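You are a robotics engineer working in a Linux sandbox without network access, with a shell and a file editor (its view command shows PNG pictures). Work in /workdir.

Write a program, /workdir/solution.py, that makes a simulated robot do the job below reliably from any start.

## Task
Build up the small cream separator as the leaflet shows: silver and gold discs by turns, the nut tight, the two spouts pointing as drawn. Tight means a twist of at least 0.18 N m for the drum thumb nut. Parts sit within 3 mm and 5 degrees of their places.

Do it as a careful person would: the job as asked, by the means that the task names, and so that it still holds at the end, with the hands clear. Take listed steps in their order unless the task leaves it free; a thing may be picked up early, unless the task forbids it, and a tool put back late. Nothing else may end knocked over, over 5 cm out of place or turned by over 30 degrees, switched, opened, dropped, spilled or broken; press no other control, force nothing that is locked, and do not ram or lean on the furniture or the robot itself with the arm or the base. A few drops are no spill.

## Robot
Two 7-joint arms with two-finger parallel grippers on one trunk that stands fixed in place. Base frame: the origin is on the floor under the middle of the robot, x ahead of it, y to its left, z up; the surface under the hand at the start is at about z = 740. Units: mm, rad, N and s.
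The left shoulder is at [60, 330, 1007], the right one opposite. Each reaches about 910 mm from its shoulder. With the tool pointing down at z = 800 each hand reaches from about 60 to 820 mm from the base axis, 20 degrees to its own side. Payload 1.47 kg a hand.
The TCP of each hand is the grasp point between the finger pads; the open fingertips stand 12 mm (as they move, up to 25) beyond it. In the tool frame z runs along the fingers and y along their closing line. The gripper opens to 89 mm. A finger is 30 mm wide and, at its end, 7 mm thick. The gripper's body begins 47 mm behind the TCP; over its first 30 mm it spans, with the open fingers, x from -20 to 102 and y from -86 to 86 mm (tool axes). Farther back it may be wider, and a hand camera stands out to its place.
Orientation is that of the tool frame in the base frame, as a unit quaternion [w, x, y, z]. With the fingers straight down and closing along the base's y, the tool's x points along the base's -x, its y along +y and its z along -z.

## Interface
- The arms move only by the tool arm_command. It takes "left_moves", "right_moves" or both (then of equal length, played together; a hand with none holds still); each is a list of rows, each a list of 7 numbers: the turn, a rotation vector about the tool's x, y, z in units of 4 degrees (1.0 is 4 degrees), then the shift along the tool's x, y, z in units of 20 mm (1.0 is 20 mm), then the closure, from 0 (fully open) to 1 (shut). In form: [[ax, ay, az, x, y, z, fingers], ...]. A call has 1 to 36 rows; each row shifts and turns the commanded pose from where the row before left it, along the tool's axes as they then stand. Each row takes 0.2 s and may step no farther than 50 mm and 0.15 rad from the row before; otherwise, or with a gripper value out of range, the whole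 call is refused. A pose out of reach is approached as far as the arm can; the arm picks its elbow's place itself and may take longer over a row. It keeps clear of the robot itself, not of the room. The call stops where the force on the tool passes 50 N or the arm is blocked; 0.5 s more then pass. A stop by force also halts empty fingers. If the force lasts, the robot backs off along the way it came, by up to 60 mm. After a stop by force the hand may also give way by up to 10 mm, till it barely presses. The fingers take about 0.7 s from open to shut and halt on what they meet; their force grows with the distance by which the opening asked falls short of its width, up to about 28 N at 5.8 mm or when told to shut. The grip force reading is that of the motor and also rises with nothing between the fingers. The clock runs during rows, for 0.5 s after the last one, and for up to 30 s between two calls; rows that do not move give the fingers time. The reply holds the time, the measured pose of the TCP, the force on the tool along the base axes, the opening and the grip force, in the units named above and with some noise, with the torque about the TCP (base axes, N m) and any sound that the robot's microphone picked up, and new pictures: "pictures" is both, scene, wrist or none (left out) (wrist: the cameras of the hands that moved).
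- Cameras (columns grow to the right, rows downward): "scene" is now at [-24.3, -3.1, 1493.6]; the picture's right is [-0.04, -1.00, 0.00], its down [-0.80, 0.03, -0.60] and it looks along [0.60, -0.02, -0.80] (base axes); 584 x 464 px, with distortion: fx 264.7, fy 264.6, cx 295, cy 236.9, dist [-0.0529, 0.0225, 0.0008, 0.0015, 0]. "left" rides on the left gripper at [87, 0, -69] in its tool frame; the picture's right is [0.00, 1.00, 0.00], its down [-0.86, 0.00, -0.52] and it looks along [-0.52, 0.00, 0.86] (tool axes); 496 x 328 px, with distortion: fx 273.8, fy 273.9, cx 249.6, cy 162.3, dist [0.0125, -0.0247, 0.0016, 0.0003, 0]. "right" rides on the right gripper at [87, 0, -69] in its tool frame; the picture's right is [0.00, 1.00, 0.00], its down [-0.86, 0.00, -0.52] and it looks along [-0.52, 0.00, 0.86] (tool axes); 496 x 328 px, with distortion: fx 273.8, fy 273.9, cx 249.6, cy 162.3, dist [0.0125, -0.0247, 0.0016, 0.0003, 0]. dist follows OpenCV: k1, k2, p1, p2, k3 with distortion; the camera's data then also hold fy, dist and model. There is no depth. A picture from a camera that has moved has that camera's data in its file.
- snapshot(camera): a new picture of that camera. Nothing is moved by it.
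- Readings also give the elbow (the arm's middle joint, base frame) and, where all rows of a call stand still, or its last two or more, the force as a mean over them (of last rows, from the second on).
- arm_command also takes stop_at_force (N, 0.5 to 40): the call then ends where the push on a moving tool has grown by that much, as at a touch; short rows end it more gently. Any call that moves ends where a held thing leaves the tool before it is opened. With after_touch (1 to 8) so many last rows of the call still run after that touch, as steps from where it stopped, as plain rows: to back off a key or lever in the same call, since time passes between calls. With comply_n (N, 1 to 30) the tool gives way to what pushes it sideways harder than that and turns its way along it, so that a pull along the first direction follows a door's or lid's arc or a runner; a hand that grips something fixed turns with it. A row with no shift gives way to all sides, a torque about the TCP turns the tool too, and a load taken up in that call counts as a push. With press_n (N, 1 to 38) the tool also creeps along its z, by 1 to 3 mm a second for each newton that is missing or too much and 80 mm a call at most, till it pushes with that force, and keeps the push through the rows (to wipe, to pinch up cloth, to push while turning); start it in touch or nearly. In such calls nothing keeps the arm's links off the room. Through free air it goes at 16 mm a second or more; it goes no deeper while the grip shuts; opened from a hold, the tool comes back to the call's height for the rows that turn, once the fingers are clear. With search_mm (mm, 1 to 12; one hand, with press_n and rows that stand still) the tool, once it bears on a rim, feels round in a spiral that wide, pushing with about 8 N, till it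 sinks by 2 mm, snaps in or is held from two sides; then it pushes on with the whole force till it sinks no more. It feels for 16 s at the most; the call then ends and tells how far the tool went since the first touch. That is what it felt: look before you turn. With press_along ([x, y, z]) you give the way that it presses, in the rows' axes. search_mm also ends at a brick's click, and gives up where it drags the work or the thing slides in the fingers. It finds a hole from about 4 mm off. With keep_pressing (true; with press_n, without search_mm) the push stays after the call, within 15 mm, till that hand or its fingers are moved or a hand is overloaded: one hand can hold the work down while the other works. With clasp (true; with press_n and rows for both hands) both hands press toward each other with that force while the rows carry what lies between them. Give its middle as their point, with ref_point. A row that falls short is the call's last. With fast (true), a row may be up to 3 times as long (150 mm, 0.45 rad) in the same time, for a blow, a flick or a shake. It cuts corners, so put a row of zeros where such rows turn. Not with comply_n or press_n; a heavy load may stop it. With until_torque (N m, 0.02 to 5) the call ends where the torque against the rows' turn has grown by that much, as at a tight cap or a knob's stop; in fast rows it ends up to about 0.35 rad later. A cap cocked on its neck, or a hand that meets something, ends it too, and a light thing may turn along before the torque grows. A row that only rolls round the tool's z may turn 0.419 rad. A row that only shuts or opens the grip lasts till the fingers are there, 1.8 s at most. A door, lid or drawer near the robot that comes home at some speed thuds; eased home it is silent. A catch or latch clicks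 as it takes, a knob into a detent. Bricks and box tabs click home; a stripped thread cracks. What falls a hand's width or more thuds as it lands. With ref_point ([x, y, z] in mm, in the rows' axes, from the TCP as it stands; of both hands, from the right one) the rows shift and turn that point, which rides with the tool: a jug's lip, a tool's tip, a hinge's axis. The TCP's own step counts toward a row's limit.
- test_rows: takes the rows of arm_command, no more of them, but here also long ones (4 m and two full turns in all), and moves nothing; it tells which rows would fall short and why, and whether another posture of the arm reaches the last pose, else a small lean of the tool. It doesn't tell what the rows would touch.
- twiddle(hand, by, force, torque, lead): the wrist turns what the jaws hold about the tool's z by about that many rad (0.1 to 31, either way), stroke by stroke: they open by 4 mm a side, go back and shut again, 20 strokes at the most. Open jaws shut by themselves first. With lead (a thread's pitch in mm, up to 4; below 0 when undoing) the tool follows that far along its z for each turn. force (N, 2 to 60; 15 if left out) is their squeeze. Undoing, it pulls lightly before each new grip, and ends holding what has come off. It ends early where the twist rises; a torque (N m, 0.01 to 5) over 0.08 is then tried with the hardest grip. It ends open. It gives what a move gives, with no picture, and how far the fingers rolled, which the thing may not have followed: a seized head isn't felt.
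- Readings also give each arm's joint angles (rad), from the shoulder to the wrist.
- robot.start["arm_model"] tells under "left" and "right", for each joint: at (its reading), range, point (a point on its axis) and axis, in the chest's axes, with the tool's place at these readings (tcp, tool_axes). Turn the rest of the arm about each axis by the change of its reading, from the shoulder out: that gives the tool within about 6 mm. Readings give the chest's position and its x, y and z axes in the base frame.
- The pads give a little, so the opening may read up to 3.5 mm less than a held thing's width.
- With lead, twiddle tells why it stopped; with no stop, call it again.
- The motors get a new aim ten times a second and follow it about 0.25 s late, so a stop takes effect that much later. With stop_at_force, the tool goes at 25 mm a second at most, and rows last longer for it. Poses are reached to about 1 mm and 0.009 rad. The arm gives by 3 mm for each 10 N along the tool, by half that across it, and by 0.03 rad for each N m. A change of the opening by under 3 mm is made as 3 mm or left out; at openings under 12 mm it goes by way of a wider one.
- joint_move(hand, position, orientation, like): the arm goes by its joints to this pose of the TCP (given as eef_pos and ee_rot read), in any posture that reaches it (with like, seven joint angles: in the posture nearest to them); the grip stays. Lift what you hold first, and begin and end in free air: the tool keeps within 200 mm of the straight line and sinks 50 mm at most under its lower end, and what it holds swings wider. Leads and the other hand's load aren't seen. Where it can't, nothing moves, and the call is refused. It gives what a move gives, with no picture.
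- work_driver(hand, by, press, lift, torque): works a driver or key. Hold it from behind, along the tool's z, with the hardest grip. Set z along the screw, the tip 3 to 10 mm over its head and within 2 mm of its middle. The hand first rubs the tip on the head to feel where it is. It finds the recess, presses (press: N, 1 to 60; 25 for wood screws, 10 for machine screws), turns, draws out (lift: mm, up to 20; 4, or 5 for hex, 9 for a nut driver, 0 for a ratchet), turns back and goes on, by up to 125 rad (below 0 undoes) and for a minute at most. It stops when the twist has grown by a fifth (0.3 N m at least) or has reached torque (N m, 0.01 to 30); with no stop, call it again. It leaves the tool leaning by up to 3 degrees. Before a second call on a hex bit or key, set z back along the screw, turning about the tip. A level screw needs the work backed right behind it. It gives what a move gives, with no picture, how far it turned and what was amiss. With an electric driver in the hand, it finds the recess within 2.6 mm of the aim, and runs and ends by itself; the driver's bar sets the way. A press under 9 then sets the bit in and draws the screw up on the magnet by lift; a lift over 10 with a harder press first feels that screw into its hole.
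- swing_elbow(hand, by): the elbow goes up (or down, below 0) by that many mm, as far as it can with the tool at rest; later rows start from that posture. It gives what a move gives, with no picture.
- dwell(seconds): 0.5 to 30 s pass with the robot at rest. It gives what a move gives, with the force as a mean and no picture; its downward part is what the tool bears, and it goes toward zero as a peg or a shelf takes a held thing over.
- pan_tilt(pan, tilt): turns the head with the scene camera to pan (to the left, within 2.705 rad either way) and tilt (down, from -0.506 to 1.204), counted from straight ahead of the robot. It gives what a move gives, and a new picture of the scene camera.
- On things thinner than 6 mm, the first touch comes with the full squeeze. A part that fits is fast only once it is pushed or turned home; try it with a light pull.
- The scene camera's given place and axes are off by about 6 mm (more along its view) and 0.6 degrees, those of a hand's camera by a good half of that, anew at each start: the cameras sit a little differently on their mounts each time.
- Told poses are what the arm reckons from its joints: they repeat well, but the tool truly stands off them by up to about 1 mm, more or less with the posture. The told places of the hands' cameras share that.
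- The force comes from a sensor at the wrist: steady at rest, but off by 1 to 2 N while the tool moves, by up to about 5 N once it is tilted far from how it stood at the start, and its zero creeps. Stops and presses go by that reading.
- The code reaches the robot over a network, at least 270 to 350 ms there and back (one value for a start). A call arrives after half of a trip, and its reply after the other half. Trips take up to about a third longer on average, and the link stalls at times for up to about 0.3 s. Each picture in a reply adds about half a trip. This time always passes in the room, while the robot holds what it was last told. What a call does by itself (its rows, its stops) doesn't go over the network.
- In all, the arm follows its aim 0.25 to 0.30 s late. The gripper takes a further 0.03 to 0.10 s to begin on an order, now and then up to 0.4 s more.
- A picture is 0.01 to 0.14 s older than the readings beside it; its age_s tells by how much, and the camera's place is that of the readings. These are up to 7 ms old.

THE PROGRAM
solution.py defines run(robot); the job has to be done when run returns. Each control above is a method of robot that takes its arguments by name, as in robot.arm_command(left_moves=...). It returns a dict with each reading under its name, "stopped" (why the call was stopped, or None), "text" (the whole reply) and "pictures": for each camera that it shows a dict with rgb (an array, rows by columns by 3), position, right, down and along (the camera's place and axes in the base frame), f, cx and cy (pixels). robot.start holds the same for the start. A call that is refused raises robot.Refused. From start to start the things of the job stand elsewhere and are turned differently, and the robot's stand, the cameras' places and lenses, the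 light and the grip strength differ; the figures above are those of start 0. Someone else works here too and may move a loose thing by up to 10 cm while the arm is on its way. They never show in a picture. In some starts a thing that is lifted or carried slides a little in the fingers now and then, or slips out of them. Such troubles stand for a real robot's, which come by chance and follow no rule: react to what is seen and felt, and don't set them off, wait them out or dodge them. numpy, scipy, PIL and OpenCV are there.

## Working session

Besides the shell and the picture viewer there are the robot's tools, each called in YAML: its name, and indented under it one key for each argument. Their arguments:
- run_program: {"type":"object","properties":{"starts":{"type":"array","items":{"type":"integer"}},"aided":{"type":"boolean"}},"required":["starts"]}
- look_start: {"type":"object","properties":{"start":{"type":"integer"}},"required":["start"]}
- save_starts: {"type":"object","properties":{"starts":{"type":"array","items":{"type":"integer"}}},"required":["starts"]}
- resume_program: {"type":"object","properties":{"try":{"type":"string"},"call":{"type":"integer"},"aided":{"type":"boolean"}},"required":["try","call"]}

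Start 0 reads:
time_s: 0.0
left_eef_pos: [442.3, 417.2, 1040.3]
left_ee_rot: [0.0, -0.001, 1.0, -0.001]
left_wrist_force: [0.0, 0.0, 0.0]
left_torque: [0.0, 0.0, 0.0]
left_finger_gap: 88.7
left_finger_force: 0.1
left_joint angles: [-0.848, -0.349, 0.532, 2.128, 0.182, 1.323, 2.756]
left_elbow: [42.1, 269.0, 1298.1]
right_eef_pos: [383.7, -77.9, 1100.2]
right_ee_rot: [0.0, 0.0, 1.0, 0.0]
right_wrist_force: [0.0, 0.0, 0.0]
right_torque: [0.0, 0.0, 0.0]
right_finger_gap: 88.7
right_finger_force: 0.1
right_joint angles: [0.742, -0.225, -0.068, 1.897, -0.016, 1.471, -2.466]
right_elbow: [52.0, -341.9, 1303.8]
chest position: [-0.1, -0.2, 1007.0]
chest axes: [[1.0, -0.0002, 0.0], [0.0002, 1.0, 0.0], [0.0, 0.0, 1.0]]
head pan, tilt: [-0.04, 0.923]
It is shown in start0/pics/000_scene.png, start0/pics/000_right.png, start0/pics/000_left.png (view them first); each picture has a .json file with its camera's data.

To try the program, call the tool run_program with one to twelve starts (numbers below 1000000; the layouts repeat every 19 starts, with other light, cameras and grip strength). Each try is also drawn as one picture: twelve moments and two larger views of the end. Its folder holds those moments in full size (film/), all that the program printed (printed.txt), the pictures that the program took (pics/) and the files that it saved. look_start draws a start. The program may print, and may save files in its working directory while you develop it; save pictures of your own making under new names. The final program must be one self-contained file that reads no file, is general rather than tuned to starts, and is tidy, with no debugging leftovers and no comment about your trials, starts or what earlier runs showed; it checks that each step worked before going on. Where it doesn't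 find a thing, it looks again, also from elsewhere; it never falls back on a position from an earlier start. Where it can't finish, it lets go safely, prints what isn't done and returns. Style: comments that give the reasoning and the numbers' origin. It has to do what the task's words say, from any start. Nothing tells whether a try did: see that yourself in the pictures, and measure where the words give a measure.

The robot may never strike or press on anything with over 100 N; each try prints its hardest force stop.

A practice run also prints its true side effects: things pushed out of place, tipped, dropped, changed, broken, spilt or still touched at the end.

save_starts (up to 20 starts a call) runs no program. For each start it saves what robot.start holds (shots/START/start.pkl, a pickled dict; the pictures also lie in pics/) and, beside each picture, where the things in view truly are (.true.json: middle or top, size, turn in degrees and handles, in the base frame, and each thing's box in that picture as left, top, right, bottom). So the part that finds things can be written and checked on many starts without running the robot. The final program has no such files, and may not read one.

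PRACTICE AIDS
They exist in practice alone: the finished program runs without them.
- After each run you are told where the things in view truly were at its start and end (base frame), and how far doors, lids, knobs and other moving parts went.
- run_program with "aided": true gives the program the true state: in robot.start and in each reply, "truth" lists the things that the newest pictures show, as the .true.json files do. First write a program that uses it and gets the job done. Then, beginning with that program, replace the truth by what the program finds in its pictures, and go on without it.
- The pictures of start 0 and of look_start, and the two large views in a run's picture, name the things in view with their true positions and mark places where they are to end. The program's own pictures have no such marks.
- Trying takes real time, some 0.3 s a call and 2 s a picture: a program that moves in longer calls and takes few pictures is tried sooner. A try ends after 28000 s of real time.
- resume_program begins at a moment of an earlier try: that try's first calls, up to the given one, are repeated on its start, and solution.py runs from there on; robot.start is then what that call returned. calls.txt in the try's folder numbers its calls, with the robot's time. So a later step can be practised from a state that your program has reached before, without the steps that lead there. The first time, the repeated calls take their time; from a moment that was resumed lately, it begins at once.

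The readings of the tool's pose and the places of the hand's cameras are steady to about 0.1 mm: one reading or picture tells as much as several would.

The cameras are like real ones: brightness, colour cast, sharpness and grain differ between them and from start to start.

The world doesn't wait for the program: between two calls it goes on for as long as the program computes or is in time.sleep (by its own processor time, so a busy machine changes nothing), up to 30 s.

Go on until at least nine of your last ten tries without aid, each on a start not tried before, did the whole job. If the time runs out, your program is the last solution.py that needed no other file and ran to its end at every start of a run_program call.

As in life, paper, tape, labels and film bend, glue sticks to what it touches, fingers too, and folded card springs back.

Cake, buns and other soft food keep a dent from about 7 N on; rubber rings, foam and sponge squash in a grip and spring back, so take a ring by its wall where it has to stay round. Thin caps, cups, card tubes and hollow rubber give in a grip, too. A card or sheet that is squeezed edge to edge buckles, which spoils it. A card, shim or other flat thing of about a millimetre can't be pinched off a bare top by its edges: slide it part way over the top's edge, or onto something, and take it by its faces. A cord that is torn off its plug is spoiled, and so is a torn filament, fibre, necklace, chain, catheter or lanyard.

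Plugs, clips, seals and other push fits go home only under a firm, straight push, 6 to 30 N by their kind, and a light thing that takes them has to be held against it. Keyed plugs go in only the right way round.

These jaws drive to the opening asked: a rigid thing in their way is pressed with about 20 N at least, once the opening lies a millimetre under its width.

```bash
cd /workdir; ls -laR . | head -100; nproc; free -g; python3 -c "import numpy, scipy, cv2, PIL, sys; print(sys.version, numpy.__version__, scipy.__version__, cv2.__version__, PIL.__version__)"
```

```text
.:
total 16
drwxr-xr-x  4 agent agent 4096 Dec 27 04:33 .
drwxr-xr-x 22 root  root  4096 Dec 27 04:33 ..
drwxr-xr-x  2 agent agent 4096 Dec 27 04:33 pics
drwxr-xr-x  3 agent agent 4096 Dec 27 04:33 start0

./pics:
total 8
drwxr-xr-x 2 agent agent 4096 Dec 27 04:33 .
drwxr-xr-x 4 agent agent 4096 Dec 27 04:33 ..

./start0:
total 12
drwxr-xr-x 3 agent agent 4096 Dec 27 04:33 .
drwxr-xr-x 4 agent agent 4096 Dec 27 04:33 ..
drwxr-xr-x 2 agent agent 4096 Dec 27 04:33 pics

./start0/pics:
total 860
drwxr-xr-x 2 agent agent   4096 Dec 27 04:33 .
drwxr-xr-x 3 agent agent   4096 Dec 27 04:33 ..
-rw-r--r-- 1 agent agent    273 Jan  1  1970 000_left.json
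-rw-r--r-- 1 agent agent 233559 Jan  1  1970 000_left.png
-rw-r--r-- 1 agent agent    268 Jan  1  1970 000_right.json
-rw-r--r-- 1 agent agent 259772 Jan  1  1970 000_right.png
-rw-r--r-- 1 agent agent    273 Jan  1  1970 000_scene.json
-rw-r--r-- 1 agent agent 358963 Jan  1  1970 000_scene.png
2
               total        used        free      shared  buff/cache   available
Mem:               3           0           3           0           0           3
Swap:              0           0           0
3.13.15 (main, Aug  5 2026, 12:25:43) [GCC 15.3.0] 2.3.5 1.16.1 4.12.0 12.3.0
```

View /workdir/start0/pics/000_scene.png

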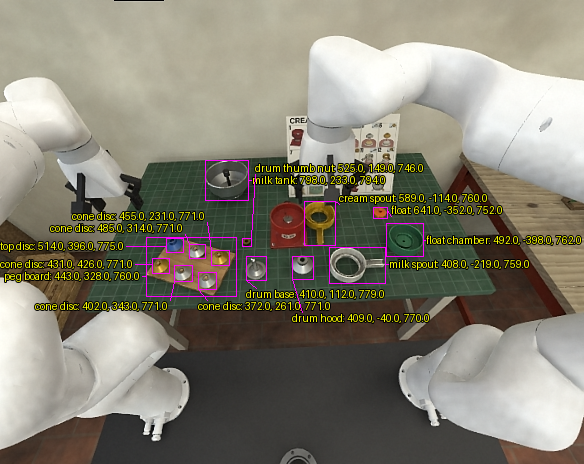

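View /workdir/start0/pics/000_right.png

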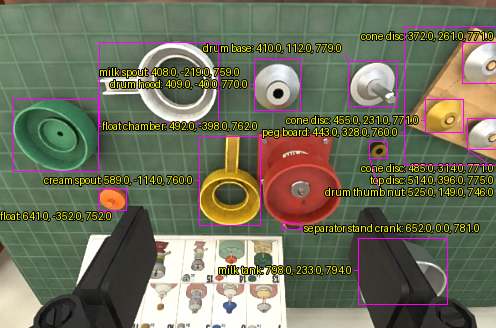

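View /workdir/start0/pics/000_left.png

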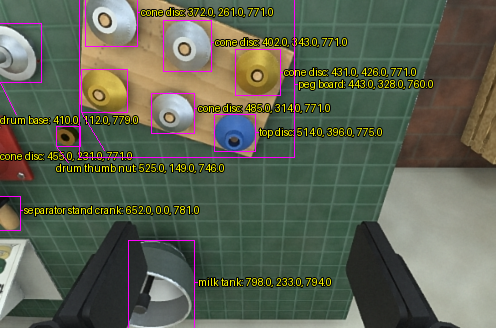

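save_starts:
  starts: [0,1,2,3,4,5,6,7,8,9,10,11,12,13,14,15,16,17,18]

```text
shots/0: start.pkl, pics/000_scene.true.json, pics/000_right.true.json, pics/000_left.true.json
shots/1: start.pkl, pics/000_scene.true.json, pics/000_right.true.json, pics/000_left.true.json
shots/2: start.pkl, pics/000_scene.true.json, pics/000_right.true.json, pics/000_left.true.json
shots/3: start.pkl, pics/000_scene.true.json, pics/000_right.true.json, pics/000_left.true.json
shots/4: start.pkl, pics/000_scene.true.json, pics/000_right.true.json, pics/000_left.true.json
shots/5: start.pkl, pics/000_scene.true.json, pics/000_right.true.json, pics/000_left.true.json
shots/6: start.pkl, pics/000_scene.true.json, pics/000_right.true.json, pics/000_left.true.json
shots/7: start.pkl, pics/000_scene.true.json, pics/000_right.true.json, pics/000_left.true.json
shots/8: start.pkl, pics/000_scene.true.json, pics/000_right.true.json, pics/000_left.true.json
shots/9: start.pkl, pics/000_scene.true.json, pics/000_right.true.json, pics/000_left.true.json
shots/10: start.pkl, pics/000_scene.true.json, pics/000_right.true.json, pics/000_left.true.json
shots/11: start.pkl, pics/000_scene.true.json, pics/000_right.true.json, pics/000_left.true.json
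shots/12: start.pkl, pics/000_scene.true.json, pics/000_right.true.json, pics/000_left.true.json
shots/13: start.pkl, pics/000_scene.true.json, pics/000_right.true.json, pics/000_left.true.json
shots/14: start.pkl, pics/000_scene.true.json, pics/000_right.true.json, pics/000_left.true.json
shots/15: start.pkl, pics/000_scene.true.json, pics/000_right.true.json, pics/000_left.true.json
shots/16: start.pkl, pics/000_scene.true.json, pics/000_right.true.json, pics/000_left.true.json
shots/17: start.pkl, pics/000_scene.true.json, pics/000_right.true.json, pics/000_left.true.json
shots/18: start.pkl, pics/000_scene.true.json, pics/000_right.true.json, pics/000_left.true.json
```

```bash
cd /workdir; cat start0/pics/*.json
```

```text
{"position": [355.0, 416.7, 1110.0], "right": [-0.0019, 1.0, -0.0018], "down": [0.8556, 0.0026, 0.5178], "along": [0.5178, -0.0005, -0.8555], "f": 273.8, "cx": 249.6, "cy": 162.3, "fy": 273.9, "dist": [0.0125, -0.0247, 0.0016, 0.0003, 0], "model": "radial", "age_s": 0.098}{"position": [296.5, -77.1, 1168.5], "right": [-0.0014, 1.0, -0.0008], "down": [0.8554, 0.0016, 0.518], "along": [0.518, -0.0, -0.8554], "f": 273.8, "cx": 249.6, "cy": 162.3, "fy": 273.9, "dist": [0.0125, -0.0247, 0.0016, 0.0003, 0], "model": "radial", "age_s": 0.081}{"position": [-24.3, -3.1, 1493.6], "right": [-0.0398, -0.9992, 0.0], "down": [-0.7967, 0.0317, -0.6036], "along": [0.6031, -0.024, -0.7973], "f": 264.7, "cx": 295.0, "cy": 236.9, "fy": 264.6, "dist": [-0.0529, 0.0225, 0.0008, 0.0015, 0], "model": "radial", "age_s": 0.084}
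```

```bash
cd /workdir; ls shots/0 shots/0/pics; cat shots/0/pics/000_scene.true.json; echo; python3 -c "
import pickle, pprint, numpy as np
d=pickle.load(open('shots/0/start.pkl','rb'))
for k,v in d.items():
    if k=='pictures':
        for c,p in v.items():
            print(c,{a:(b.shape if a=='rgb' else b) for a,b in p.items()})
    else: print(k, ':', v)
"
```

```text
shots/0:
pics
start.pkl

shots/0/pics:
000_left.json
000_left.png
000_left.true.json
000_right.json
000_right.png
000_right.true.json
000_scene.json
000_scene.png
000_scene.true.json
{"time_s": 0.0, "things": [{"name": "drum base", "centre": [410.0, 112.0, 779.0], "size": [68.0, 68.0, 78.0], "yaw": 74.0, "tilt": 0, "foot_top_z": [740.0, 819.0], "box": [246, 256, 266, 280]}, {"name": "cone disc", "centre": [485.0, 314.0, 771.0], "size": [56.0, 56.0, 17.0], "yaw": -110.0, "tilt": 0, "foot_top_z": [762.0, 779.0], "box": [189, 244, 205, 258]}, {"name": "cone disc", "centre": [431.0, 426.0, 771.0], "size": [56.0, 56.0, 17.0], "yaw": -110.0, "tilt": 0, "foot_top_z": [762.0, 779.0], "box": [152, 258, 169, 273]}, {"name": "cone disc", "centre": [372.0, 261.0, 771.0], "size": [56.0, 56.0, 17.0], "yaw": -110.0, "tilt": 0, "foot_top_z": [762.0, 779.0], "box": [198, 272, 216, 289]}, {"name": "cone disc", "centre": [455.0, 231.0, 771.0], "size": [56.0, 56.0, 17.0], "yaw": -110.0, "tilt": 0, "foot_top_z": [762.0, 779.0], "box": [211, 250, 229, 265]}, {"name": "cone disc", "centre": [402.0, 343.0, 771.0], "size": [56.0, 56.0, 17.0], "yaw": -110.0, "tilt": 0, "foot_top_z": [762.0, 779.0], "box": [174, 265, 192, 281]}, {"name": "top disc", "centre": [514.0, 396.0, 775.0], "size": [57.0, 57.0, 27.0], "yaw": -110.0, "tilt": 0, "foot_top_z": [762.0, 789.0], "box": [166, 238, 183, 252]}, {"name": "drum hood", "centre":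 [409.0, -40.0, 770.0], "size": [68.0, 68.0, 60.0], "yaw": -78.0, "tilt": 0, "foot_top_z": [740.0, 800.0], "box": [292, 256, 313, 279]}, {"name": "milk spout", "centre": [408.0, -219.0, 759.0], "size": [180.0, 114.0, 38.0], "yaw": -87.0, "tilt": 0, "foot_top_z": [740.0, 778.0], "box": [329, 247, 385, 283]}, {"name": "cream spout", "centre": [589.0, -114.0, 760.0], "size": [180.0, 114.0, 38.0], "yaw": 176.0, "tilt": 1, "foot_top_z": [740.0, 779.0], "box": [304, 201, 335, 245]}, {"name": "float chamber", "centre": [492.0, -398.0, 762.0], "size": [114.0, 114.0, 45.0], "yaw": -10.0, "tilt": 0, "foot_top_z": [740.0, 785.0], "box": [386, 223, 423, 256]}, {"name": "float", "centre": [641.0, -352.0, 752.0], "size": [50.0, 50.0, 24.0], "yaw": 78.0, "tilt": 0, "foot_top_z": [740.0, 764.0], "box": [373, 207, 387, 218]}, {"name": "milk tank", "centre": [798.0, 233.0, 794.0], "size": [166.0, 166.0, 108.0], "yaw": 46.0, "tilt": 0, "foot_top_z": [740.0, 848.0], "box": [205, 160, 248, 200]}, {"name": "drum thumb nut", "centre": [525.0, 149.0, 746.0], "size": [27.0, 27.0, 13.0], "yaw": -61.0, "tilt": 0, "foot_top_z": [740.0, 753.0], "box": [242, 238, 251, 246]}, {"name": "peg board", "centre": [443.0, 328.0, 760.0], "size": [250.0, 160.0, 40.0], "yaw": -110.0, "tilt": 0, "foot_top_z": [740.0, 780.0], "box": [146, 237, 236, 296]}, {"name": "separator stand crank", "centre": [652.0, 0.0, 781.0], "handles": [[673.0, 0.0, 760.0]], "moves": "turns", "axis": [1.0, 0.0, 0.0], "pivot": [618.0, 0.0, 806.0], "now": 0.0, "shut_open": [0.0, 360.0]}]}
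stopped : None
text : time_s: 0.0
left_eef_pos: [442.3, 417.2, 1040.3]
left_ee_rot: [0.0, -0.001, 1.0, -0.001]
left_wrist_force: [0.0, 0.0, 0.0]
left_torque: [0.0, 0.0, 0.0]
left_finger_gap: 88.7
left_finger_force: 0.1
left_joint angles: [-0.848, -0.349, 0.532, 2.128, 0.182, 1.323, 2.756]
left_elbow: [42.1, 269.0, 1298.1]
right_eef_pos: [383.7, -77.9, 1100.2]
right_ee_rot: [0.0, 0.0, 1.0, 0.0]
right_wrist_force: [0.0, 0.0, 0.0]
right_torque: [0.0, 0.0, 0.0]
right_finger_gap: 88.7
right_finger_force: 0.1
right_joint angles: [0.742, -0.225, -0.068, 1.897, -0.016, 1.471, -2.466]
right_elbow: [52.0, -341.9, 1303.8]
chest position: [-0.1, -0.2, 1007.0]
chest axes: [[1.0, -0.0002, 0.0], [0.0002, 1.0, 0.0], [0.0, 0.0, 1.0]]
head pan, tilt: [-0.04, 0.923]
time_s : 0.0
left_eef_pos : [442.3, 417.2, 1040.3]
left_ee_rot : [0.0, -0.001, 1.0, -0.001]
left_wrist_force : [0.0, 0.0, 0.0]
left_torque : [0.0, 0.0, 0.0]
left_finger_gap : 88.7
left_finger_force : 0.1
left_joint angles : [-0.848, -0.349, 0.532, 2.128, 0.182, 1.323, 2.756]
left_elbow : [42.1, 269.0, 1298.1]
right_eef_pos : [383.7, -77.9, 1100.2]
right_ee_rot : [0.0, 0.0, 1.0, 0.0]
right_wrist_force : [0.0, 0.0, 0.0]
right_torque : [0.0, 0.0, 0.0]
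right_finger_gap : 88.7
right_finger_force : 0.1
right_joint angles : [0.742, -0.225, -0.068, 1.897, -0.016, 1.471, -2.466]
right_elbow : [52.0, -341.9, 1303.8]
chest position : [-0.1, -0.2, 1007.0]
chest axes : [[1.0, -0.0002, 0.0], [0.0002, 1.0, 0.0], [0.0, 0.0, 1.0]]
head pan, tilt : [-0.04, 0.923]
scene {'position': array([ -24.3,   -3.1, 1493.6]), 'right': array([-0.0398, -0.9992,  0.    ]), 'down': array([-0.7967,  0.0317, -0.6036]), 'along': array([ 0.6031, -0.024 , -0.7973]), 'f': 264.7, 'cx': 295.0, 'cy': 236.9, 'fy': 264.6, 'dist': array([-0.0529,  0.0225,  0.0008,  0.0015,  0.    ]), 'model': 'radial', 'age_s': 0.084, 'rgb': (464, 584, 3)}
right {'position': array([ 296.5,  -77.1, 1168.5]), 'right': array([-1.4e-03,  1.0e+00, -8.0e-04]), 'down': array([0.8554, 0.0016, 0.518 ]), 'along': array([ 0.518 , -0.    , -0.8554]), 'f': 273.8, 'cx': 249.6, 'cy': 162.3, 'fy': 273.9, 'dist': array([ 0.0125, -0.0247,  0.0016,  0.0003,  0.    ]), 'model': 'radial', 'age_s': 0.081, 'rgb': (328, 496, 3)}
left {'position': array([ 355. ,  416.7, 1110. ]), 'right': array([-0.0019,  1.    , -0.0018]), 'down': array([0.8556, 0.0026, 0.5178]), 'along': array([ 5.178e-01, -5.000e-04, -8.555e-01]), 'f': 273.8, 'cx': 249.6, 'cy': 162.3, 'fy': 273.9, 'dist': array([ 0.0125, -0.0247,  0.0016,  0.0003,  0.    ]), 'model': 'radial', 'age_s': 0.098, 'rgb': (328, 496, 3)}
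arm_model : {'left': {'at': [-0.84806, -0.34907, 0.5325, 2.12756, 0.18082, 1.32244, 2.75535], 'range': [[-3.05433, 3.05433], [-2.02458, 2.05949], [-3.05433, 3.05433], [-0.05236, 3.15905], [-3.05433, 3.05433], [-1.65806, 3.10669], [-3.05433, 3.05433]], 'point': [[60.0, 330.0, 0.0], [60.0, 330.0, 0.0], [-6.3, 254.9, 275.3], [41.8, 269.1, 290.8], [371.8, 388.6, 280.3], [371.8, 388.6, 280.3], [442.2, 417.3, 183.2]], 'axis': [[0.0, 0.0, -1.0], [-0.75, 0.6615, 0.0], [0.2262, 0.2565, -0.9397], [-0.3305, 0.9277, 0.1736], [-0.8974, -0.3659, 0.2465], [-0.3777, 0.9259, -0.0007], [0.0004, 0.001, 1.0]], 'slides': [False, False, False, False, False, False, False], 'tcp': [442.1, 417.1, 33.4], 'tool_axes': [[-1.0, -0.0011, 0.0004], [-0.0011, 1.0, -0.001], [-0.0004, -0.001, -1.0]]}, 'right': {'at': [0.74107, -0.22585, -0.06842, 1.89647, -0.01518, 1.47079, -2.46632], 'range': [[-3.05433, 3.05433], [-2.02458, 2.05949], [-3.05433, 3.05433], [-0.05236, 3.15905], [-3.05433, 3.05433], [-1.65806, 3.10669], [-3.05433, 3.05433]], 'point': [[60.0, -330.0, 0.0], [60.0, -330.0, 0.0], [11.6, -374.3, 285.6], [51.7, -342.5, 297.3], [324.4, -125.4, 340.1], [324.4, -125.4, 340.1], [383.6, -77.9, 243.0]], 'axis': [[0.0, 0.0, 1.0], [-0.675, 0.7378, 0.0], [-0.1652, -0.1511, 0.9746], [-0.6242, 0.7811, 0.0153], [0.7763, 0.6224, -0.1002], [-0.6255, 0.7802, 0.0002], [-0.0005, -0.0001, -1.0]], 'slides': [False, False, False, False, False, False, False], 'tcp': [383.6, -77.9, 93.2], 'tool_axes': [[-1.0, -0.0006, 0.0005], [-0.0006, 1.0, -0.0001], [-0.0005, -0.0001, -1.0]]}}
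```

```bash
cd /workdir; mkdir -p tmp; cat > tmp/mont.py <<'E'
import pickle, numpy as np, cv2, sys
from PIL import Image
ims=[]
for s in range(19):
    d=pickle.load(open(f'shots/{s}/start.pkl','rb'))
    im=d['pictures']['scene']['rgb']
    print(s, im.shape, d['left_eef_pos'], d['right_eef_pos'], d['head pan, tilt'], d['chest position'], np.round(d['pictures']['scene']['position']), d['pictures']['scene']['f'], d['pictures']['left']['f'], d['pictures']['left']['rgb'].shape)
    c=im[80:340,100:490].copy()
    c=cv2.resize(c,None,fx=2,fy=2,interpolation=cv2.INTER_CUBIC)
    cv2.putText(c,str(s),(5,25),0,1,(255,0,0),2)
    ims.append(c)
ims.append(ims[-1]*0)
for k in range(5):
    Image.fromarray(np.vstack([np.hstack(ims[4*k:4*k+2]),np.hstack(ims[4*k+2:4*k+4])])).save(f'tmp/m{k}.png')
E
python3 tmp/mont.py
```

```text
0 (464, 584, 3) [442.3, 417.2, 1040.3] [383.7, -77.9, 1100.2] [-0.04, 0.923] [-0.1, -0.2, 1007.0] [ -24.   -3. 1494.] 264.7 273.8 (328, 496, 3)
1 (464, 584, 3) [338.7, 196.1, 1132.2] [376.5, -108.9, 1082.0] [-0.257, 0.984] [0.1, 0.1, 1006.8] [ -31.  -19. 1489.] 291.8 273.8 (328, 496, 3)
2 (464, 584, 3) [353.2, 169.6, 1123.7] [441.3, -138.3, 1054.0] [-0.239, 0.908] [0.0, 0.0, 1007.0] [ -26.  -19. 1495.] 317.6 273.8 (328, 496, 3)
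3 (464, 584, 3) [363.2, 147.3, 1094.2] [432.3, -166.3, 1030.9] [-0.258, 0.899] [-0.0, 0.2, 1007.0] [ -25.  -20. 1496.] 243.8 273.8 (328, 496, 3)
4 (464, 584, 3) [368.3, 133.0, 1076.7] [349.9, -176.0, 1125.8] [-0.22, 0.923] [-0.1, 0.1, 1007.3] [ -26.  -17. 1494.] 235.3 273.8 (328, 496, 3)
5 (464, 584, 3) [422.8, 188.9, 1068.0] [412.8, -207.0, 1048.9] [-0.192, 0.892] [0.0, -0.1, 1007.0] [ -24.  -15. 1496.] 278.8 273.8 (328, 496, 3)
6 (464, 584, 3) [375.2, 113.0, 1064.8] [357.1, -158.8, 1135.0] [-0.243, 0.953] [0.1, 0.0, 1006.9] [ -28.  -18. 1491.] 285.5 273.8 (328, 496, 3)
7 (464, 584, 3) [426.4, 179.4, 1037.6] [485.9, -121.9, 1030.2] [-0.178, 0.89] [0.2, -0.1, 1007.0] [ -24.  -14. 1496.] 269.9 273.8 (328, 496, 3)
8 (464, 584, 3) [402.5, 228.5, 1030.0] [367.9, -133.5, 1102.3] [-0.157, 0.892] [-0.1, -0.1, 1006.9] [ -23.  -12. 1496.] 276.3 273.8 (328, 496, 3)
9 (464, 584, 3) [345.2, 185.3, 1117.2] [430.9, -169.2, 1063.8] [-0.084, 0.867] [0.0, 0.1, 1007.1] [ -21.   -7. 1498.] 289.5 273.8 (328, 496, 3)
10 (464, 584, 3) [421.8, 190.8, 1062.3] [360.2, -154.4, 1102.3] [-0.188, 0.937] [0.0, 0.1, 1007.1] [ -26.  -14. 1493.] 279.7 273.8 (328, 496, 3)
11 (464, 584, 3) [402.8, 227.5, 1080.5] [381.3, -88.7, 1122.3] [-0.124, 0.97] [0.0, -0.0, 1007.1] [ -28.   -9. 1490.] 275.2 273.8 (328, 496, 3)
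12 (464, 584, 3) [386.6, 255.0, 1055.8] [439.1, -147.2, 1054.5] [-0.096, 0.937] [0.1, -0.1, 1006.9] [ -25.   -7. 1492.] 235.0 273.8 (328, 496, 3)
13 (464, 584, 3) [359.6, 156.1, 1085.3] [370.5, -127.9, 1096.3] [-0.283, 1.005] [-0.0, 0.1, 1007.0] [ -32.  -20. 1488.] 249.5 273.8 (328, 496, 3)
14 (464, 584, 3) [422.5, 187.4, 1025.9] [432.7, -163.8, 1039.3] [0.01, 0.684] [-0.1, -0.0, 1007.0] [-1.200e+01  1.000e+00  1.514e+03] 270.0 273.8 (328, 496, 3)
15 (464, 584, 3) [334.6, 203.5, 1123.4] [442.0, -137.5, 1057.2] [-0.077, 0.909] [-0.2, 0.1, 1007.0] [ -24.   -6. 1495.] 266.9 273.8 (328, 496, 3)
16 (464, 584, 3) [376.8, 269.2, 1078.5] [383.9, -77.4, 1086.6] [0.002, 0.929] [-0.1, 0.1, 1007.1] [ -24.    0. 1493.] 232.1 273.8 (328, 496, 3)
17 (464, 584, 3) [396.1, 239.5, 1043.0] [451.6, -100.4, 1053.2] [-0.051, 0.955] [0.1, -0.2, 1007.0] [ -26.   -4. 1491.] 274.1 273.8 (328, 496, 3)
18 (464, 584, 3) [429.2, 173.5, 1043.6] [368.3, -132.9, 1082.0] [-0.161, 0.756] [0.0, 0.0, 1007.2] [ -16.  -14. 1508.] 275.3 273.8 (328, 496, 3)
```

View /workdir/tmp/m0.png

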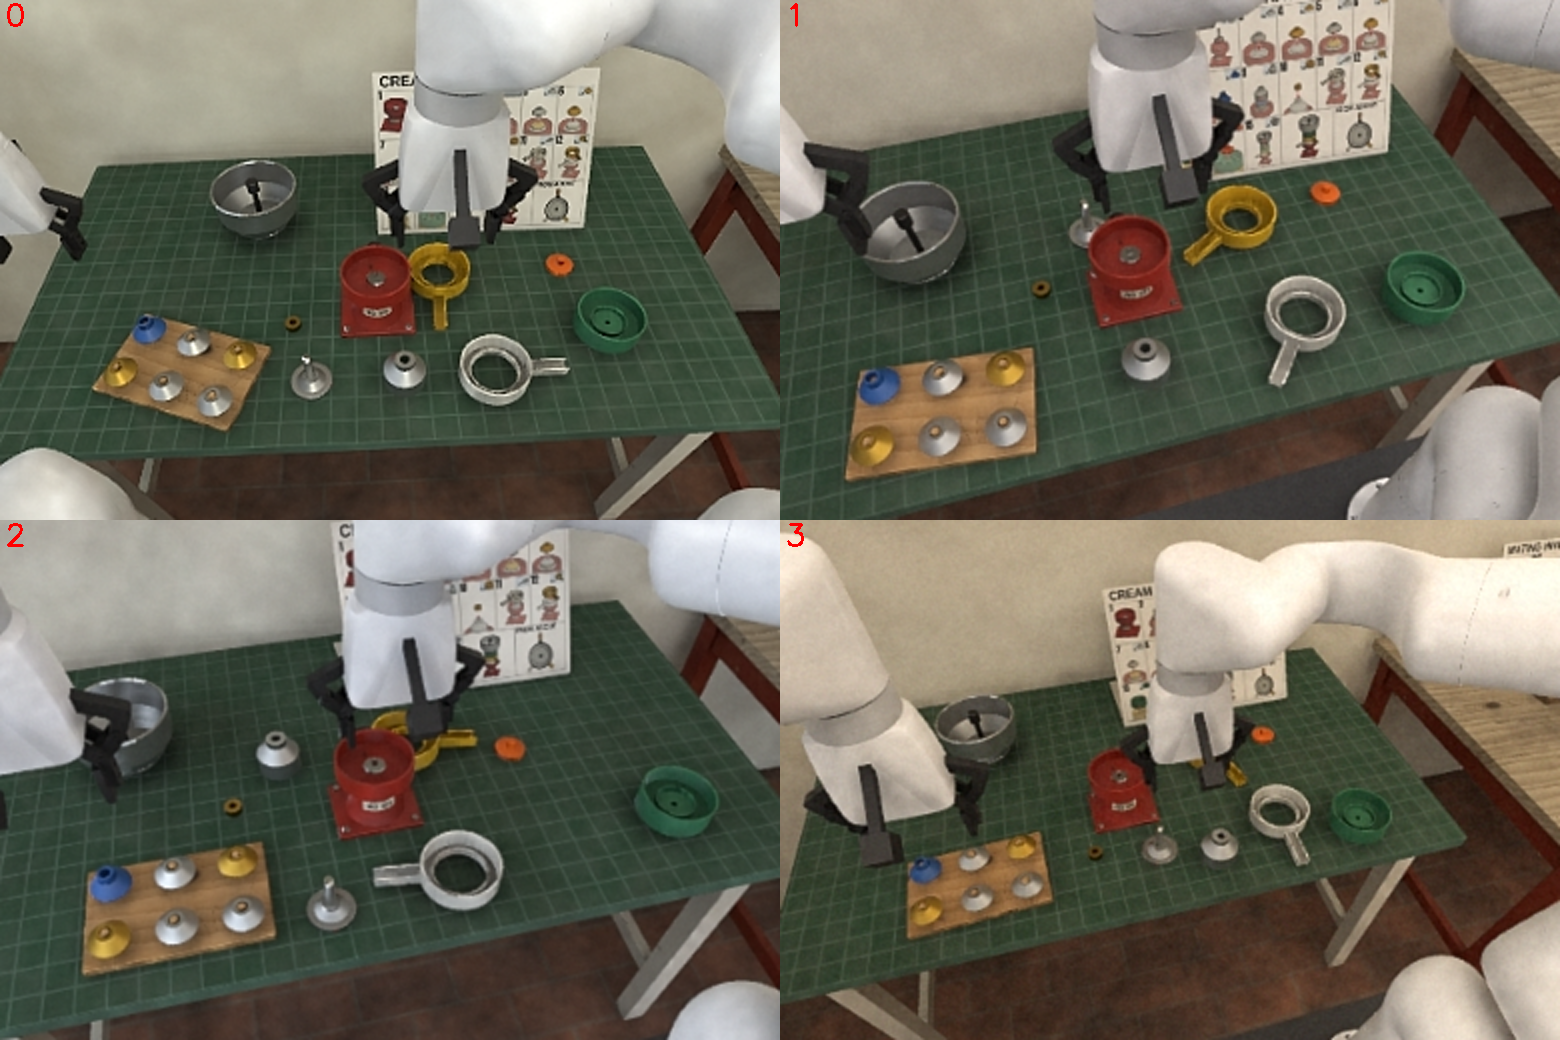

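View /workdir/tmp/m1.png

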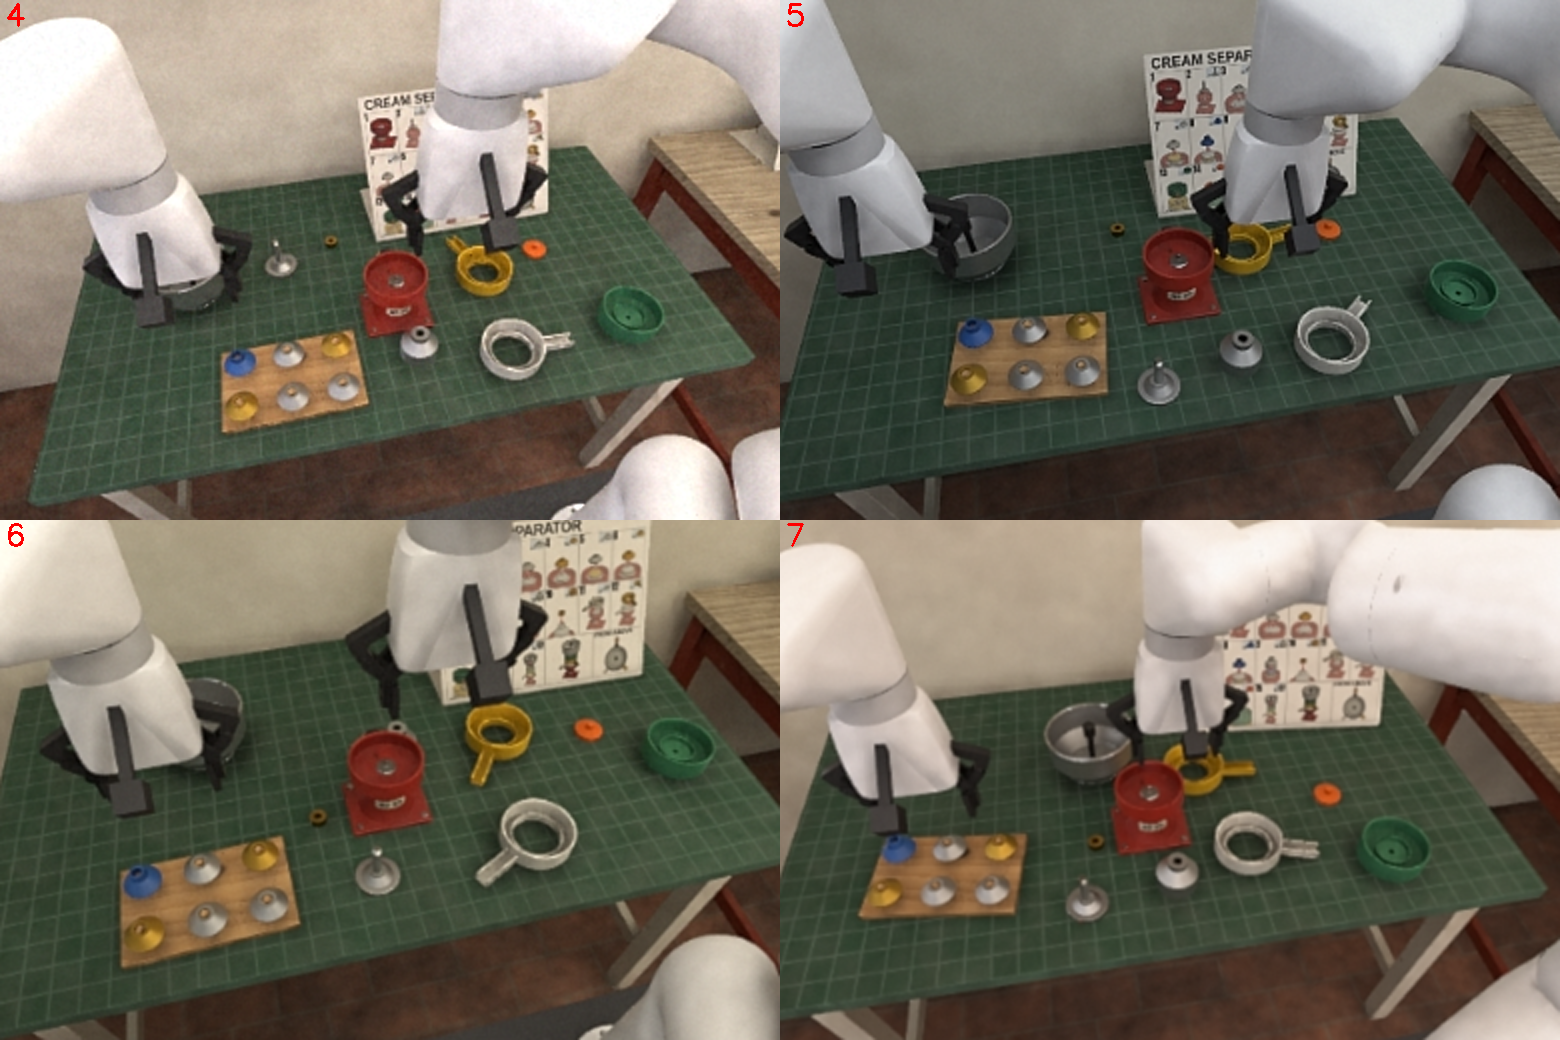

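```bash
cd /workdir; cat > tmp/truth.py <<'E'
import json,glob,collections, numpy as np
allt=collections.defaultdict(list)
for s in range(19):
    seen={}
    for c in ['scene','left','right']:
        for t in json.load(open(f'shots/{s}/pics/000_{c}.true.json'))['things']:
            seen[(t['name'],tuple(t['centre']))]=t
    for (n,c),t in seen.items():
        allt[n].append((s,c,t.get('yaw'),t.get('size'),t.get('pivot'),t.get('axis')))
for n,l in allt.items():
    if n in('cone disc',): continue
    print(n, l[0][3], set(tuple(x[3]) for x in l if x[3]))
    print('   ', '; '.join(f"{x[0]}:({x[1][0]:.0f},{x[1][1]:.0f},{x[1][2]:.0f}) {x[2]} {x[4] or ''}{x[5] or ''}" for x in l))
print(collections.Counter(x[0] for x in allt['cone disc']))
E
python3 tmp/truth.py
```

```text
drum base [68.0, 68.0, 78.0] {(68.0, 68.0, 78.0)}
    0:(410,112,779) 74.0 ; 1:(636,-55,779) 158.0 ; 2:(429,-51,779) -92.0 ; 3:(524,-147,779) -25.0 ; 4:(722,67,779) 114.0 ; 5:(423,-84,779) -87.0 ; 6:(415,-104,779) 53.0 ; 7:(455,27,779) -25.0 ; 8:(734,-29,779) 73.0 ; 9:(485,8,779) -147.0 ; 10:(380,-14,779) -18.0 ; 11:(354,-26,779) -128.0 ; 12:(621,2,779) 51.0 ; 13:(413,-23,779) 8.0 ; 14:(496,-34,779) -114.0 ; 15:(387,71,779) -6.0 ; 16:(378,118,779) 118.0 ; 17:(453,-41,779) -79.0 ; 18:(478,-17,779) -67.0 
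top disc [57.0, 57.0, 27.0] {(57.0, 57.0, 27.0)}
    0:(514,396,775) -110.0 ; 1:(422,282,775) -96.0 ; 2:(526,242,775) -90.0 ; 3:(576,283,775) -87.0 ; 4:(476,154,775) -89.0 ; 5:(567,196,775) -96.0 ; 6:(475,239,775) -88.0 ; 7:(608,338,775) -98.0 ; 8:(508,188,775) -92.0 ; 9:(565,296,775) -85.0 ; 10:(478,282,775) -93.0 ; 11:(347,367,775) -80.0 ; 12:(450,304,775) -89.0 ; 13:(400,285,775) -85.0 ; 14:(551,258,775) -84.0 ; 15:(483,358,775) -94.0 ; 16:(460,399,775) -91.0 ; 17:(497,379,775) -79.0 ; 18:(564,273,775) -99.0 
drum hood [68.0, 68.0, 60.0] {(68.0, 68.0, 60.0)}
    0:(409,-40,770) -78.0 ; 1:(362,-87,770) -31.0 ; 2:(724,-17,770) 121.0 ; 3:(486,-253,770) 71.0 ; 4:(447,-172,770) 50.0 ; 5:(448,-221,770) -5.0 ; 6:(662,-196,770) 165.0 ; 7:(474,-125,770) -48.0 ; 8:(486,-93,770) 38.0 ; 9:(512,-120,770) 153.0 ; 10:(379,-141,770) -19.0 ; 11:(518,137,770) 128.0 ; 12:(433,-62,770) 151.0 ; 13:(315,-121,770) 82.0 ; 14:(525,-190,770) -3.0 ; 15:(420,-40,770) -16.0 ; 16:(357,-44,770) -29.0 ; 17:(348,-90,770) 147.0 ; 18:(473,-121,770) -109.0 
milk spout [180.0, 114.0, 38.0] {(180.0, 114.0, 38.0)}
    0:(408,-219,759) -87.0 ; 1:(354,-312,759) 140.0 ; 2:(447,-206,759) 80.0 ; 3:(511,-396,759) -180.0 ; 4:(404,-370,759) -89.0 ; 5:(465,-399,759) -51.0 ; 6:(406,-332,759) 116.0 ; 7:(511,-291,759) -104.0 ; 8:(517,-273,759) -67.0 ; 9:(531,-309,759) 165.0 ; 10:(389,-303,759) 77.0 ; 11:(278,-221,759) -104.0 ; 12:(405,-304,759) 162.0 ; 13:(368,-289,759) 116.0 ; 14:(491,-368,759) -93.0 ; 15:(448,-212,759) -85.0 ; 16:(405,-220,759) 159.0 ; 17:(418,-333,759) -97.0 ; 18:(439,-311,759) 79.0 
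cream spout [180.0, 114.0, 38.0] {(180.0, 114.0, 38.0)}
    0:(589,-114,760) 176.0 ; 1:(572,-277,759) 118.0 ; 2:(711,-259,759) -93.0 ; 3:(730,-329,759) -160.0 ; 4:(632,-340,759) 18.0 ; 5:(690,-317,759) -73.0 ; 6:(624,-361,759) 143.0 ; 7:(714,-236,759) -94.0 ; 8:(709,-299,759) -114.0 ; 9:(753,-320,759) 131.0 ; 10:(557,-358,759) 96.0 ; 11:(476,-241,759) 13.0 ; 12:(580,-308,759) -90.0 ; 13:(574,-265,759) -9.0 ; 14:(739,-304,759) -103.0 ; 15:(634,-213,759) -75.0 ; 16:(640,-218,759) -100.0 ; 17:(583,-279,759) -72.0 ; 18:(625,-300,759) 58.0 
float chamber [114.0, 114.0, 45.0] {(114.0, 114.0, 45.0)}
    0:(492,-398,762) -10.0 ; 1:(372,-524,762) -131.0 ; 2:(489,-602,762) 23.0 ; 3:(489,-544,762) 171.0 ; 4:(427,-589,762) 78.0 ; 5:(500,-635,762) 64.0 ; 6:(535,-673,762) 8.0 ; 7:(459,-501,762) 144.0 ; 8:(532,-549,762) -162.0 ; 9:(611,-558,762) 67.0 ; 10:(541,-562,762) -152.0 ; 11:(343,-487,762) -9.0 ; 12:(499,-514,762) 107.0 ; 13:(368,-519,762) 112.0 ; 14:(580,-559,762) 172.0 ; 15:(500,-412,762) 44.0 ; 16:(528,-427,762) 27.0 ; 17:(572,-570,762) -16.0 ; 18:(594,-580,762) 86.0 
float [50.0, 50.0, 24.0] {(50.0, 50.0, 24.0)}
    0:(641,-352,752) 78.0 ; 1:(615,-474,752) -20.0 ; 2:(671,-399,752) -160.0 ; 3:(784,-461,752) -84.0 ; 4:(653,-488,752) -1.0 ; 5:(710,-473,752) 58.0 ; 6:(629,-553,752) -118.0 ; 7:(619,-446,752) -145.0 ; 8:(723,-524,752) 165.0 ; 9:(758,-508,752) -11.0 ; 10:(706,-70,752) 78.0 ; 11:(567,-444,752) 133.0 ; 12:(711,-324,752) 47.0 ; 13:(579,-467,752) 90.0 ; 14:(602,-321,752) 84.0 ; 15:(696,-393,752) -65.0 ; 16:(664,-394,752) -54.0 ; 17:(716,-198,752) 105.0 ; 18:(465,-468,752) 144.0 
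milk tank [166.0, 166.0, 108.0] {(166.0, 166.0, 108.0)}
    0:(798,233,794) 46.0 ; 1:(659,218,794) -96.0 ; 2:(806,225,794) -150.0 ; 3:(908,171,794) 68.0 ; 4:(689,247,794) -167.0 ; 5:(758,204,794) 126.0 ; 6:(751,137,794) -84.0 ; 7:(778,-13,794) 27.0 ; 8:(715,322,794) -180.0 ; 9:(730,226,794) 89.0 ; 10:(736,130,794) 76.0 ; 11:(694,204,794) -98.0 ; 12:(654,276,794) 84.0 ; 13:(757,141,794) 114.0 ; 14:(791,104,794) -129.0 ; 15:(653,187,794) -32.0 ; 16:(642,312,794) 148.0 ; 17:(712,253,794) -156.0 ; 18:(792,110,794) 26.0 
drum thumb nut [27.0, 27.0, 13.0] {(27.0, 27.0, 13.0)}
    0:(525,149,746) -61.0 ; 1:(537,39,746) -44.0 ; 2:(641,65,746) 158.0 ; 3:(546,-26,746) -127.0 ; 4:(767,-48,746) -103.0 ; 5:(784,-68,746) 78.0 ; 6:(542,-35,746) 168.0 ; 7:(576,1,746) 107.0 ; 8:(607,30,746) 74.0 ; 9:(565,-9,746) 171.0 ; 10:(568,-168,746) -50.0 ; 11:(388,57,746) -107.0 ; 12:(586,127,746) -172.0 ; 13:(389,-106,746) -157.0 ; 14:(628,-11,746) 91.0 ; 15:(470,71,746) 55.0 ; 16:(789,63,746) -122.0 ; 17:(542,54,746) 15.0 ; 18:(591,13,746) -115.0 
peg board [250.0, 160.0, 40.0] {(250.0, 160.0, 40.0)}
    0:(443,328,760) -110.0 ; 1:(369,199,760) -96.0 ; 2:(482,153,760) -90.0 ; 3:(537,193,760) -87.0 ; 4:(433,66,760) -89.0 ; 5:(514,113,760) -96.0 ; 6:(434,149,760) -88.0 ; 7:(553,256,760) -98.0 ; 8:(461,101,760) -92.0 ; 9:(529,205,760) -85.0 ; 10:(429,196,760) -93.0 ; 11:(320,272,760) -80.0 ; 12:(408,215,760) -89.0 ; 13:(365,194,760) -85.0 ; 14:(517,166,760) -84.0 ; 15:(433,273,760) -94.0 ; 16:(414,311,760) -91.0 ; 17:(471,284,760) -79.0 ; 18:(507,193,760) -99.0 
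separator stand crank None set()
    0:(652,0,781) None [618.0, 0.0, 806.0][1.0, 0.0, 0.0]; 1:(602,-100,781) None [568.0, -100.0, 806.0][1.0, 0.0, 0.0]; 2:(702,-150,781) None [668.0, -150.0, 806.0][1.0, 0.0, 0.0]; 5:(702,-150,781) None [668.0, -150.0, 806.0][1.0, 0.0, 0.0]; 7:(702,-100,781) None [668.0, -100.0, 806.0][1.0, 0.0, 0.0]; 10:(602,-100,781) None [568.0, -100.0, 806.0][1.0, 0.0, 0.0]; 11:(552,-50,781) None [518.0, -50.0, 806.0][1.0, 0.0, 0.0]; 12:(652,-100,781) None [618.0, -100.0, 806.0][1.0, 0.0, 0.0]; 13:(602,-100,781) None [568.0, -100.0, 806.0][1.0, 0.0, 0.0]; 14:(752,-150,781) None [718.0, -150.0, 806.0][1.0, 0.0, 0.0]; 15:(652,0,781) None [618.0, 0.0, 806.0][1.0, 0.0, 0.0]; 16:(652,0,781) None [618.0, 0.0, 806.0][1.0, 0.0, 0.0]; 17:(652,-50,781) None [618.0, -50.0, 806.0][1.0, 0.0, 0.0]
Counter({0: 5, 1: 5, 2: 5, 3: 5, 4: 5, 5: 5, 6: 5, 7: 5, 8: 5, 9: 5, 10: 5, 11: 5, 12: 5, 13: 5, 14: 5, 15: 5, 16: 5, 17: 5, 18: 5})
```

look_start:
  start: 14

```text
time_s: 0.0
left_eef_pos: [422.5, 187.4, 1025.9]
left_ee_rot: [-0.001, 0.001, 1.0, 0.001]
left_wrist_force: [0.0, 0.0, 0.0]
left_torque: [0.0, 0.0, 0.0]
left_finger_gap: 88.8
left_finger_force: 0.1
left_joint angles: [0.677, -0.311, -0.264, 2.176, -0.084, 1.269, -2.693]
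left_elbow: [36.1, 367.0, 1301.0]
right_eef_pos: [432.7, -163.8, 1039.3]
right_ee_rot: [0.0, 0.0, 1.0, 0.0]
right_wrist_force: [0.0, 0.0, 0.0]
right_torque: [0.0, 0.0, 0.0]
right_finger_gap: 88.8
right_finger_force: 0.0
right_joint angles: [1.445, -0.401, -0.866, 2.073, -0.309, 1.347, -2.45]
right_elbow: [89.1, -417.2, 1289.8]
chest position: [-0.1, -0.0, 1007.0]
chest axes: [[1.0, -0.0002, 0.0], [0.0002, 1.0, 0.0], [0.0, 0.0, 1.0]]
head pan, tilt: [0.01, 0.684]
pictures: runs/002_start14/pics/000_scene.png, runs/002_start14/pics/000_right.png, runs/002_start14/pics/000_left.png
```

View /workdir/runs/002_start14/pics/000_scene.png

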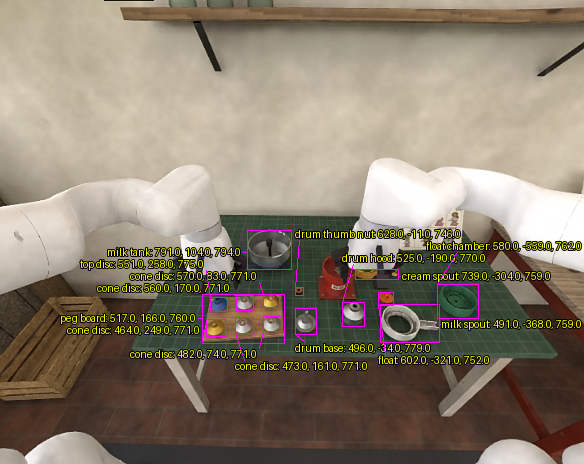

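View /workdir/runs/002_start14/pics/000_right.png

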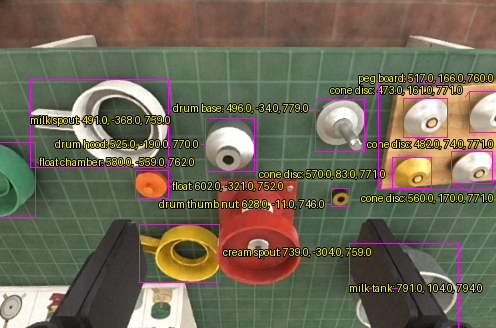

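```bash
cd /workdir; mkdir -p dev; cat > dev/lib0.py <<'E'
import numpy as np, cv2, pickle
from scipy.spatial.transform import Rotation as Rot

DOWN = np.array([[-1.,0,0],[0,1,0],[0,0,-1]])
def q2R(q): return Rot.from_quat([q[1],q[2],q[3],q[0]]).as_matrix()
def R2q(R):
    q=Rot.from_matrix(R).as_quat(); return [float(q[3]),float(q[0]),float(q[1]),float(q[2])]
def Rz(d): return Rot.from_euler('z',d,degrees=True).as_matrix()
def Ry(d): return Rot.from_euler('y',d,degrees=True).as_matrix()
def Rx(d): return Rot.from_euler('x',d,degrees=True).as_matrix()
def ori(yaw=0,pitch=0): return Rz(yaw)@Ry(-pitch)@DOWN
CAM=np.array([87.,0,-69]); CAMZ=np.array([-0.518,0,0.8555])
class Bot:
    def __init__(s,robot):
        s.r=robot; s.last=robot.start; s.grip={'left':0.,'right':0.}; s.n=0; s.shots=[]
    def pose(s,h): return np.array(s.last[h+'_eef_pos'],float), q2R(s.last[h+'_ee_rot'])
    def take(s,rep,tag=''):
        s.last=rep
        for c,p in (rep.get('pictures') or {}).items():
            s.shots.append(dict(cam=c,tag=tag,pic=p,rep={k:v for k,v in rep.items() if k not in('pictures',)}))
        return rep
    def rows(s,h,way,step=40,turn=0.13,grip=None):
        p,R=s.pose(h); out=[]
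        g=s.grip[h] if grip is None else grip
        for q,Q in way:
            q=np.array(q,float); Q=R if Q is None else Q
            rv=Rot.from_matrix(R.T@Q).as_rotvec()
            n=int(max(1,np.ceil(np.linalg.norm(q-p)/step),np.ceil(np.linalg.norm(rv)/turn)))
            d=(q-p)/n
            for i in range(n):
                out.append([*(np.degrees(rv/n)/4),*(R.T@d/20),g]); R=R@Rot.from_rotvec(rv/n).as_matrix()
            p=q
        return [[float(v) for v in r] for r in out]
    def go(s,h,*way,step=40,grip=None,tag='',**kw):
        rows=s.rows(h,way,step,grip=grip)
        if grip is not None: s.grip[h]=grip
        while rows:
            k=dict(kw)
            if len(rows)>36: k.pop('pictures',None)
            rep=s.take(s.r.arm_command(**{h+'_moves':rows[:36]},**k),tag); rows=rows[36:]
            if rep['stopped']: print('STOP',rep['stopped']); break
        p,R=s.pose(h)
        print(tag,h,'at',p,'err',np.round(p-np.array(way[-1][0]),1),'F',rep[h+'_wrist_force'],'gap',rep[h+'_finger_gap'],'t',rep['time_s'])
        return rep
    def view(s,h,target,dist,yaw=0,pitch=0,tag='',via=()):
        R=ori(yaw,pitch); p=np.array(target,float)-R@CAMZ*dist-R@CAM
        return s.go(h,*via,(p,R),pictures='wrist',tag=tag)
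    def save(s): pickle.dump(s.shots,open('shots.pkl','wb'))
E
cat > dev/geo.py <<'E'
import numpy as np, cv2, pickle
def K(p): return np.array([[p['f'],0,p['cx']],[0,p.get('fy',p['f']),p['cy']],[0,0,1.]])
def RC(p): return np.array([p['right'],p['down'],p['along']],float)
def rays(p,uv):
    n=cv2.undistortPoints(np.array(uv,float).reshape(-1,1,2),K(p),np.array(p['dist'],float)).reshape(-1,2)
    return np.c_[n,np.ones(len(n))]@RC(p)
def onz(p,uv,z):
    d=rays(p,uv); o=np.array(p['position']); return o+d*((z-o[2])/d[:,2])[:,None]
def proj(p,X):
    X=np.array(X,float); sh=X.shape[:-1]
    c=(X.reshape(-1,3)-np.array(p['position']))@RC(p).T
    x,y=c[:,0]/c[:,2],c[:,1]/c[:,2]; k1,k2,p1,p2,k3=p['dist']; r=x*x+y*y
    g=1+r*(k1+r*(k2+r*k3))
    u=x*g+2*p1*x*y+p2*(r+2*x*x); v=y*g+p1*(r+2*y*y)+2*p2*x*y
    return np.stack([p['f']*u+p['cx'],p.get('fy',p['f'])*v+p['cy']],-1).reshape(*sh,2)
E
cd dev; python3 -c "
from geo import *
d=pickle.load(open('../shots/0/start.pkl','rb')); p=d['pictures']['scene']
print(onz(p,[(288,197),(392,195)],740))
for x in (780,800,820,840,860):
    r=rays(p,[(286,116),(399,114)]); o=p['position']; print(o+r*((x-o[0])/r[:,0])[:,None])
print(onz(p,[(148,163),(421,153),(490,293),(100,306)],740))
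"
```

```text
[[ 748.90148098   -5.54172519  740.        ]
 [ 745.0291271  -430.5567099   740.        ]]
[[ 780.           -6.38273786 1065.06972173]
 [ 780.         -368.28196803 1066.25556792]]
[[ 800.           -6.46436755 1054.41374067]
 [ 800.         -377.36270825 1055.62907452]]
[[ 820.           -6.54599724 1043.75775961]
 [ 820.         -386.44344847 1045.00258112]]
[[ 840.           -6.62762693 1033.10177855]
 [ 840.         -395.52418869 1034.37608772]]
[[ 860.           -6.70925661 1022.44579749]
 [ 860.         -404.60492892 1023.74959432]]
[[1003.96432352  640.29653629  740.        ]
 [1026.06064282 -648.30051935  740.        ]
 [ 301.40440801 -627.21982845  740.        ]
 [ 305.72014803  579.80057535  740.        ]]
```

```bash
cd /workdir; cat > dev/e1.py <<'E'
def run(robot):
    b=Bot(robot)
    try:
        b.view('right',(830,-220,870),330,0,26,tag='leaf')
        for i,(y,t) in enumerate([(-90,.8),(-220,.8),(-350,.8),(-350,.5),(-220,.5),(-90,.5),(-90,.22),(-220,.22),(-350,.22)]):
            b.view('right',(748+165*t,y,740+255*t),175 if t>.3 else 190,0,26 if t>.3 else 16,tag=f'leaf{i}')
    finally:
        b.save()
E
cat dev/lib0.py dev/e1.py > solution.py
```

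```text
(no output)
```

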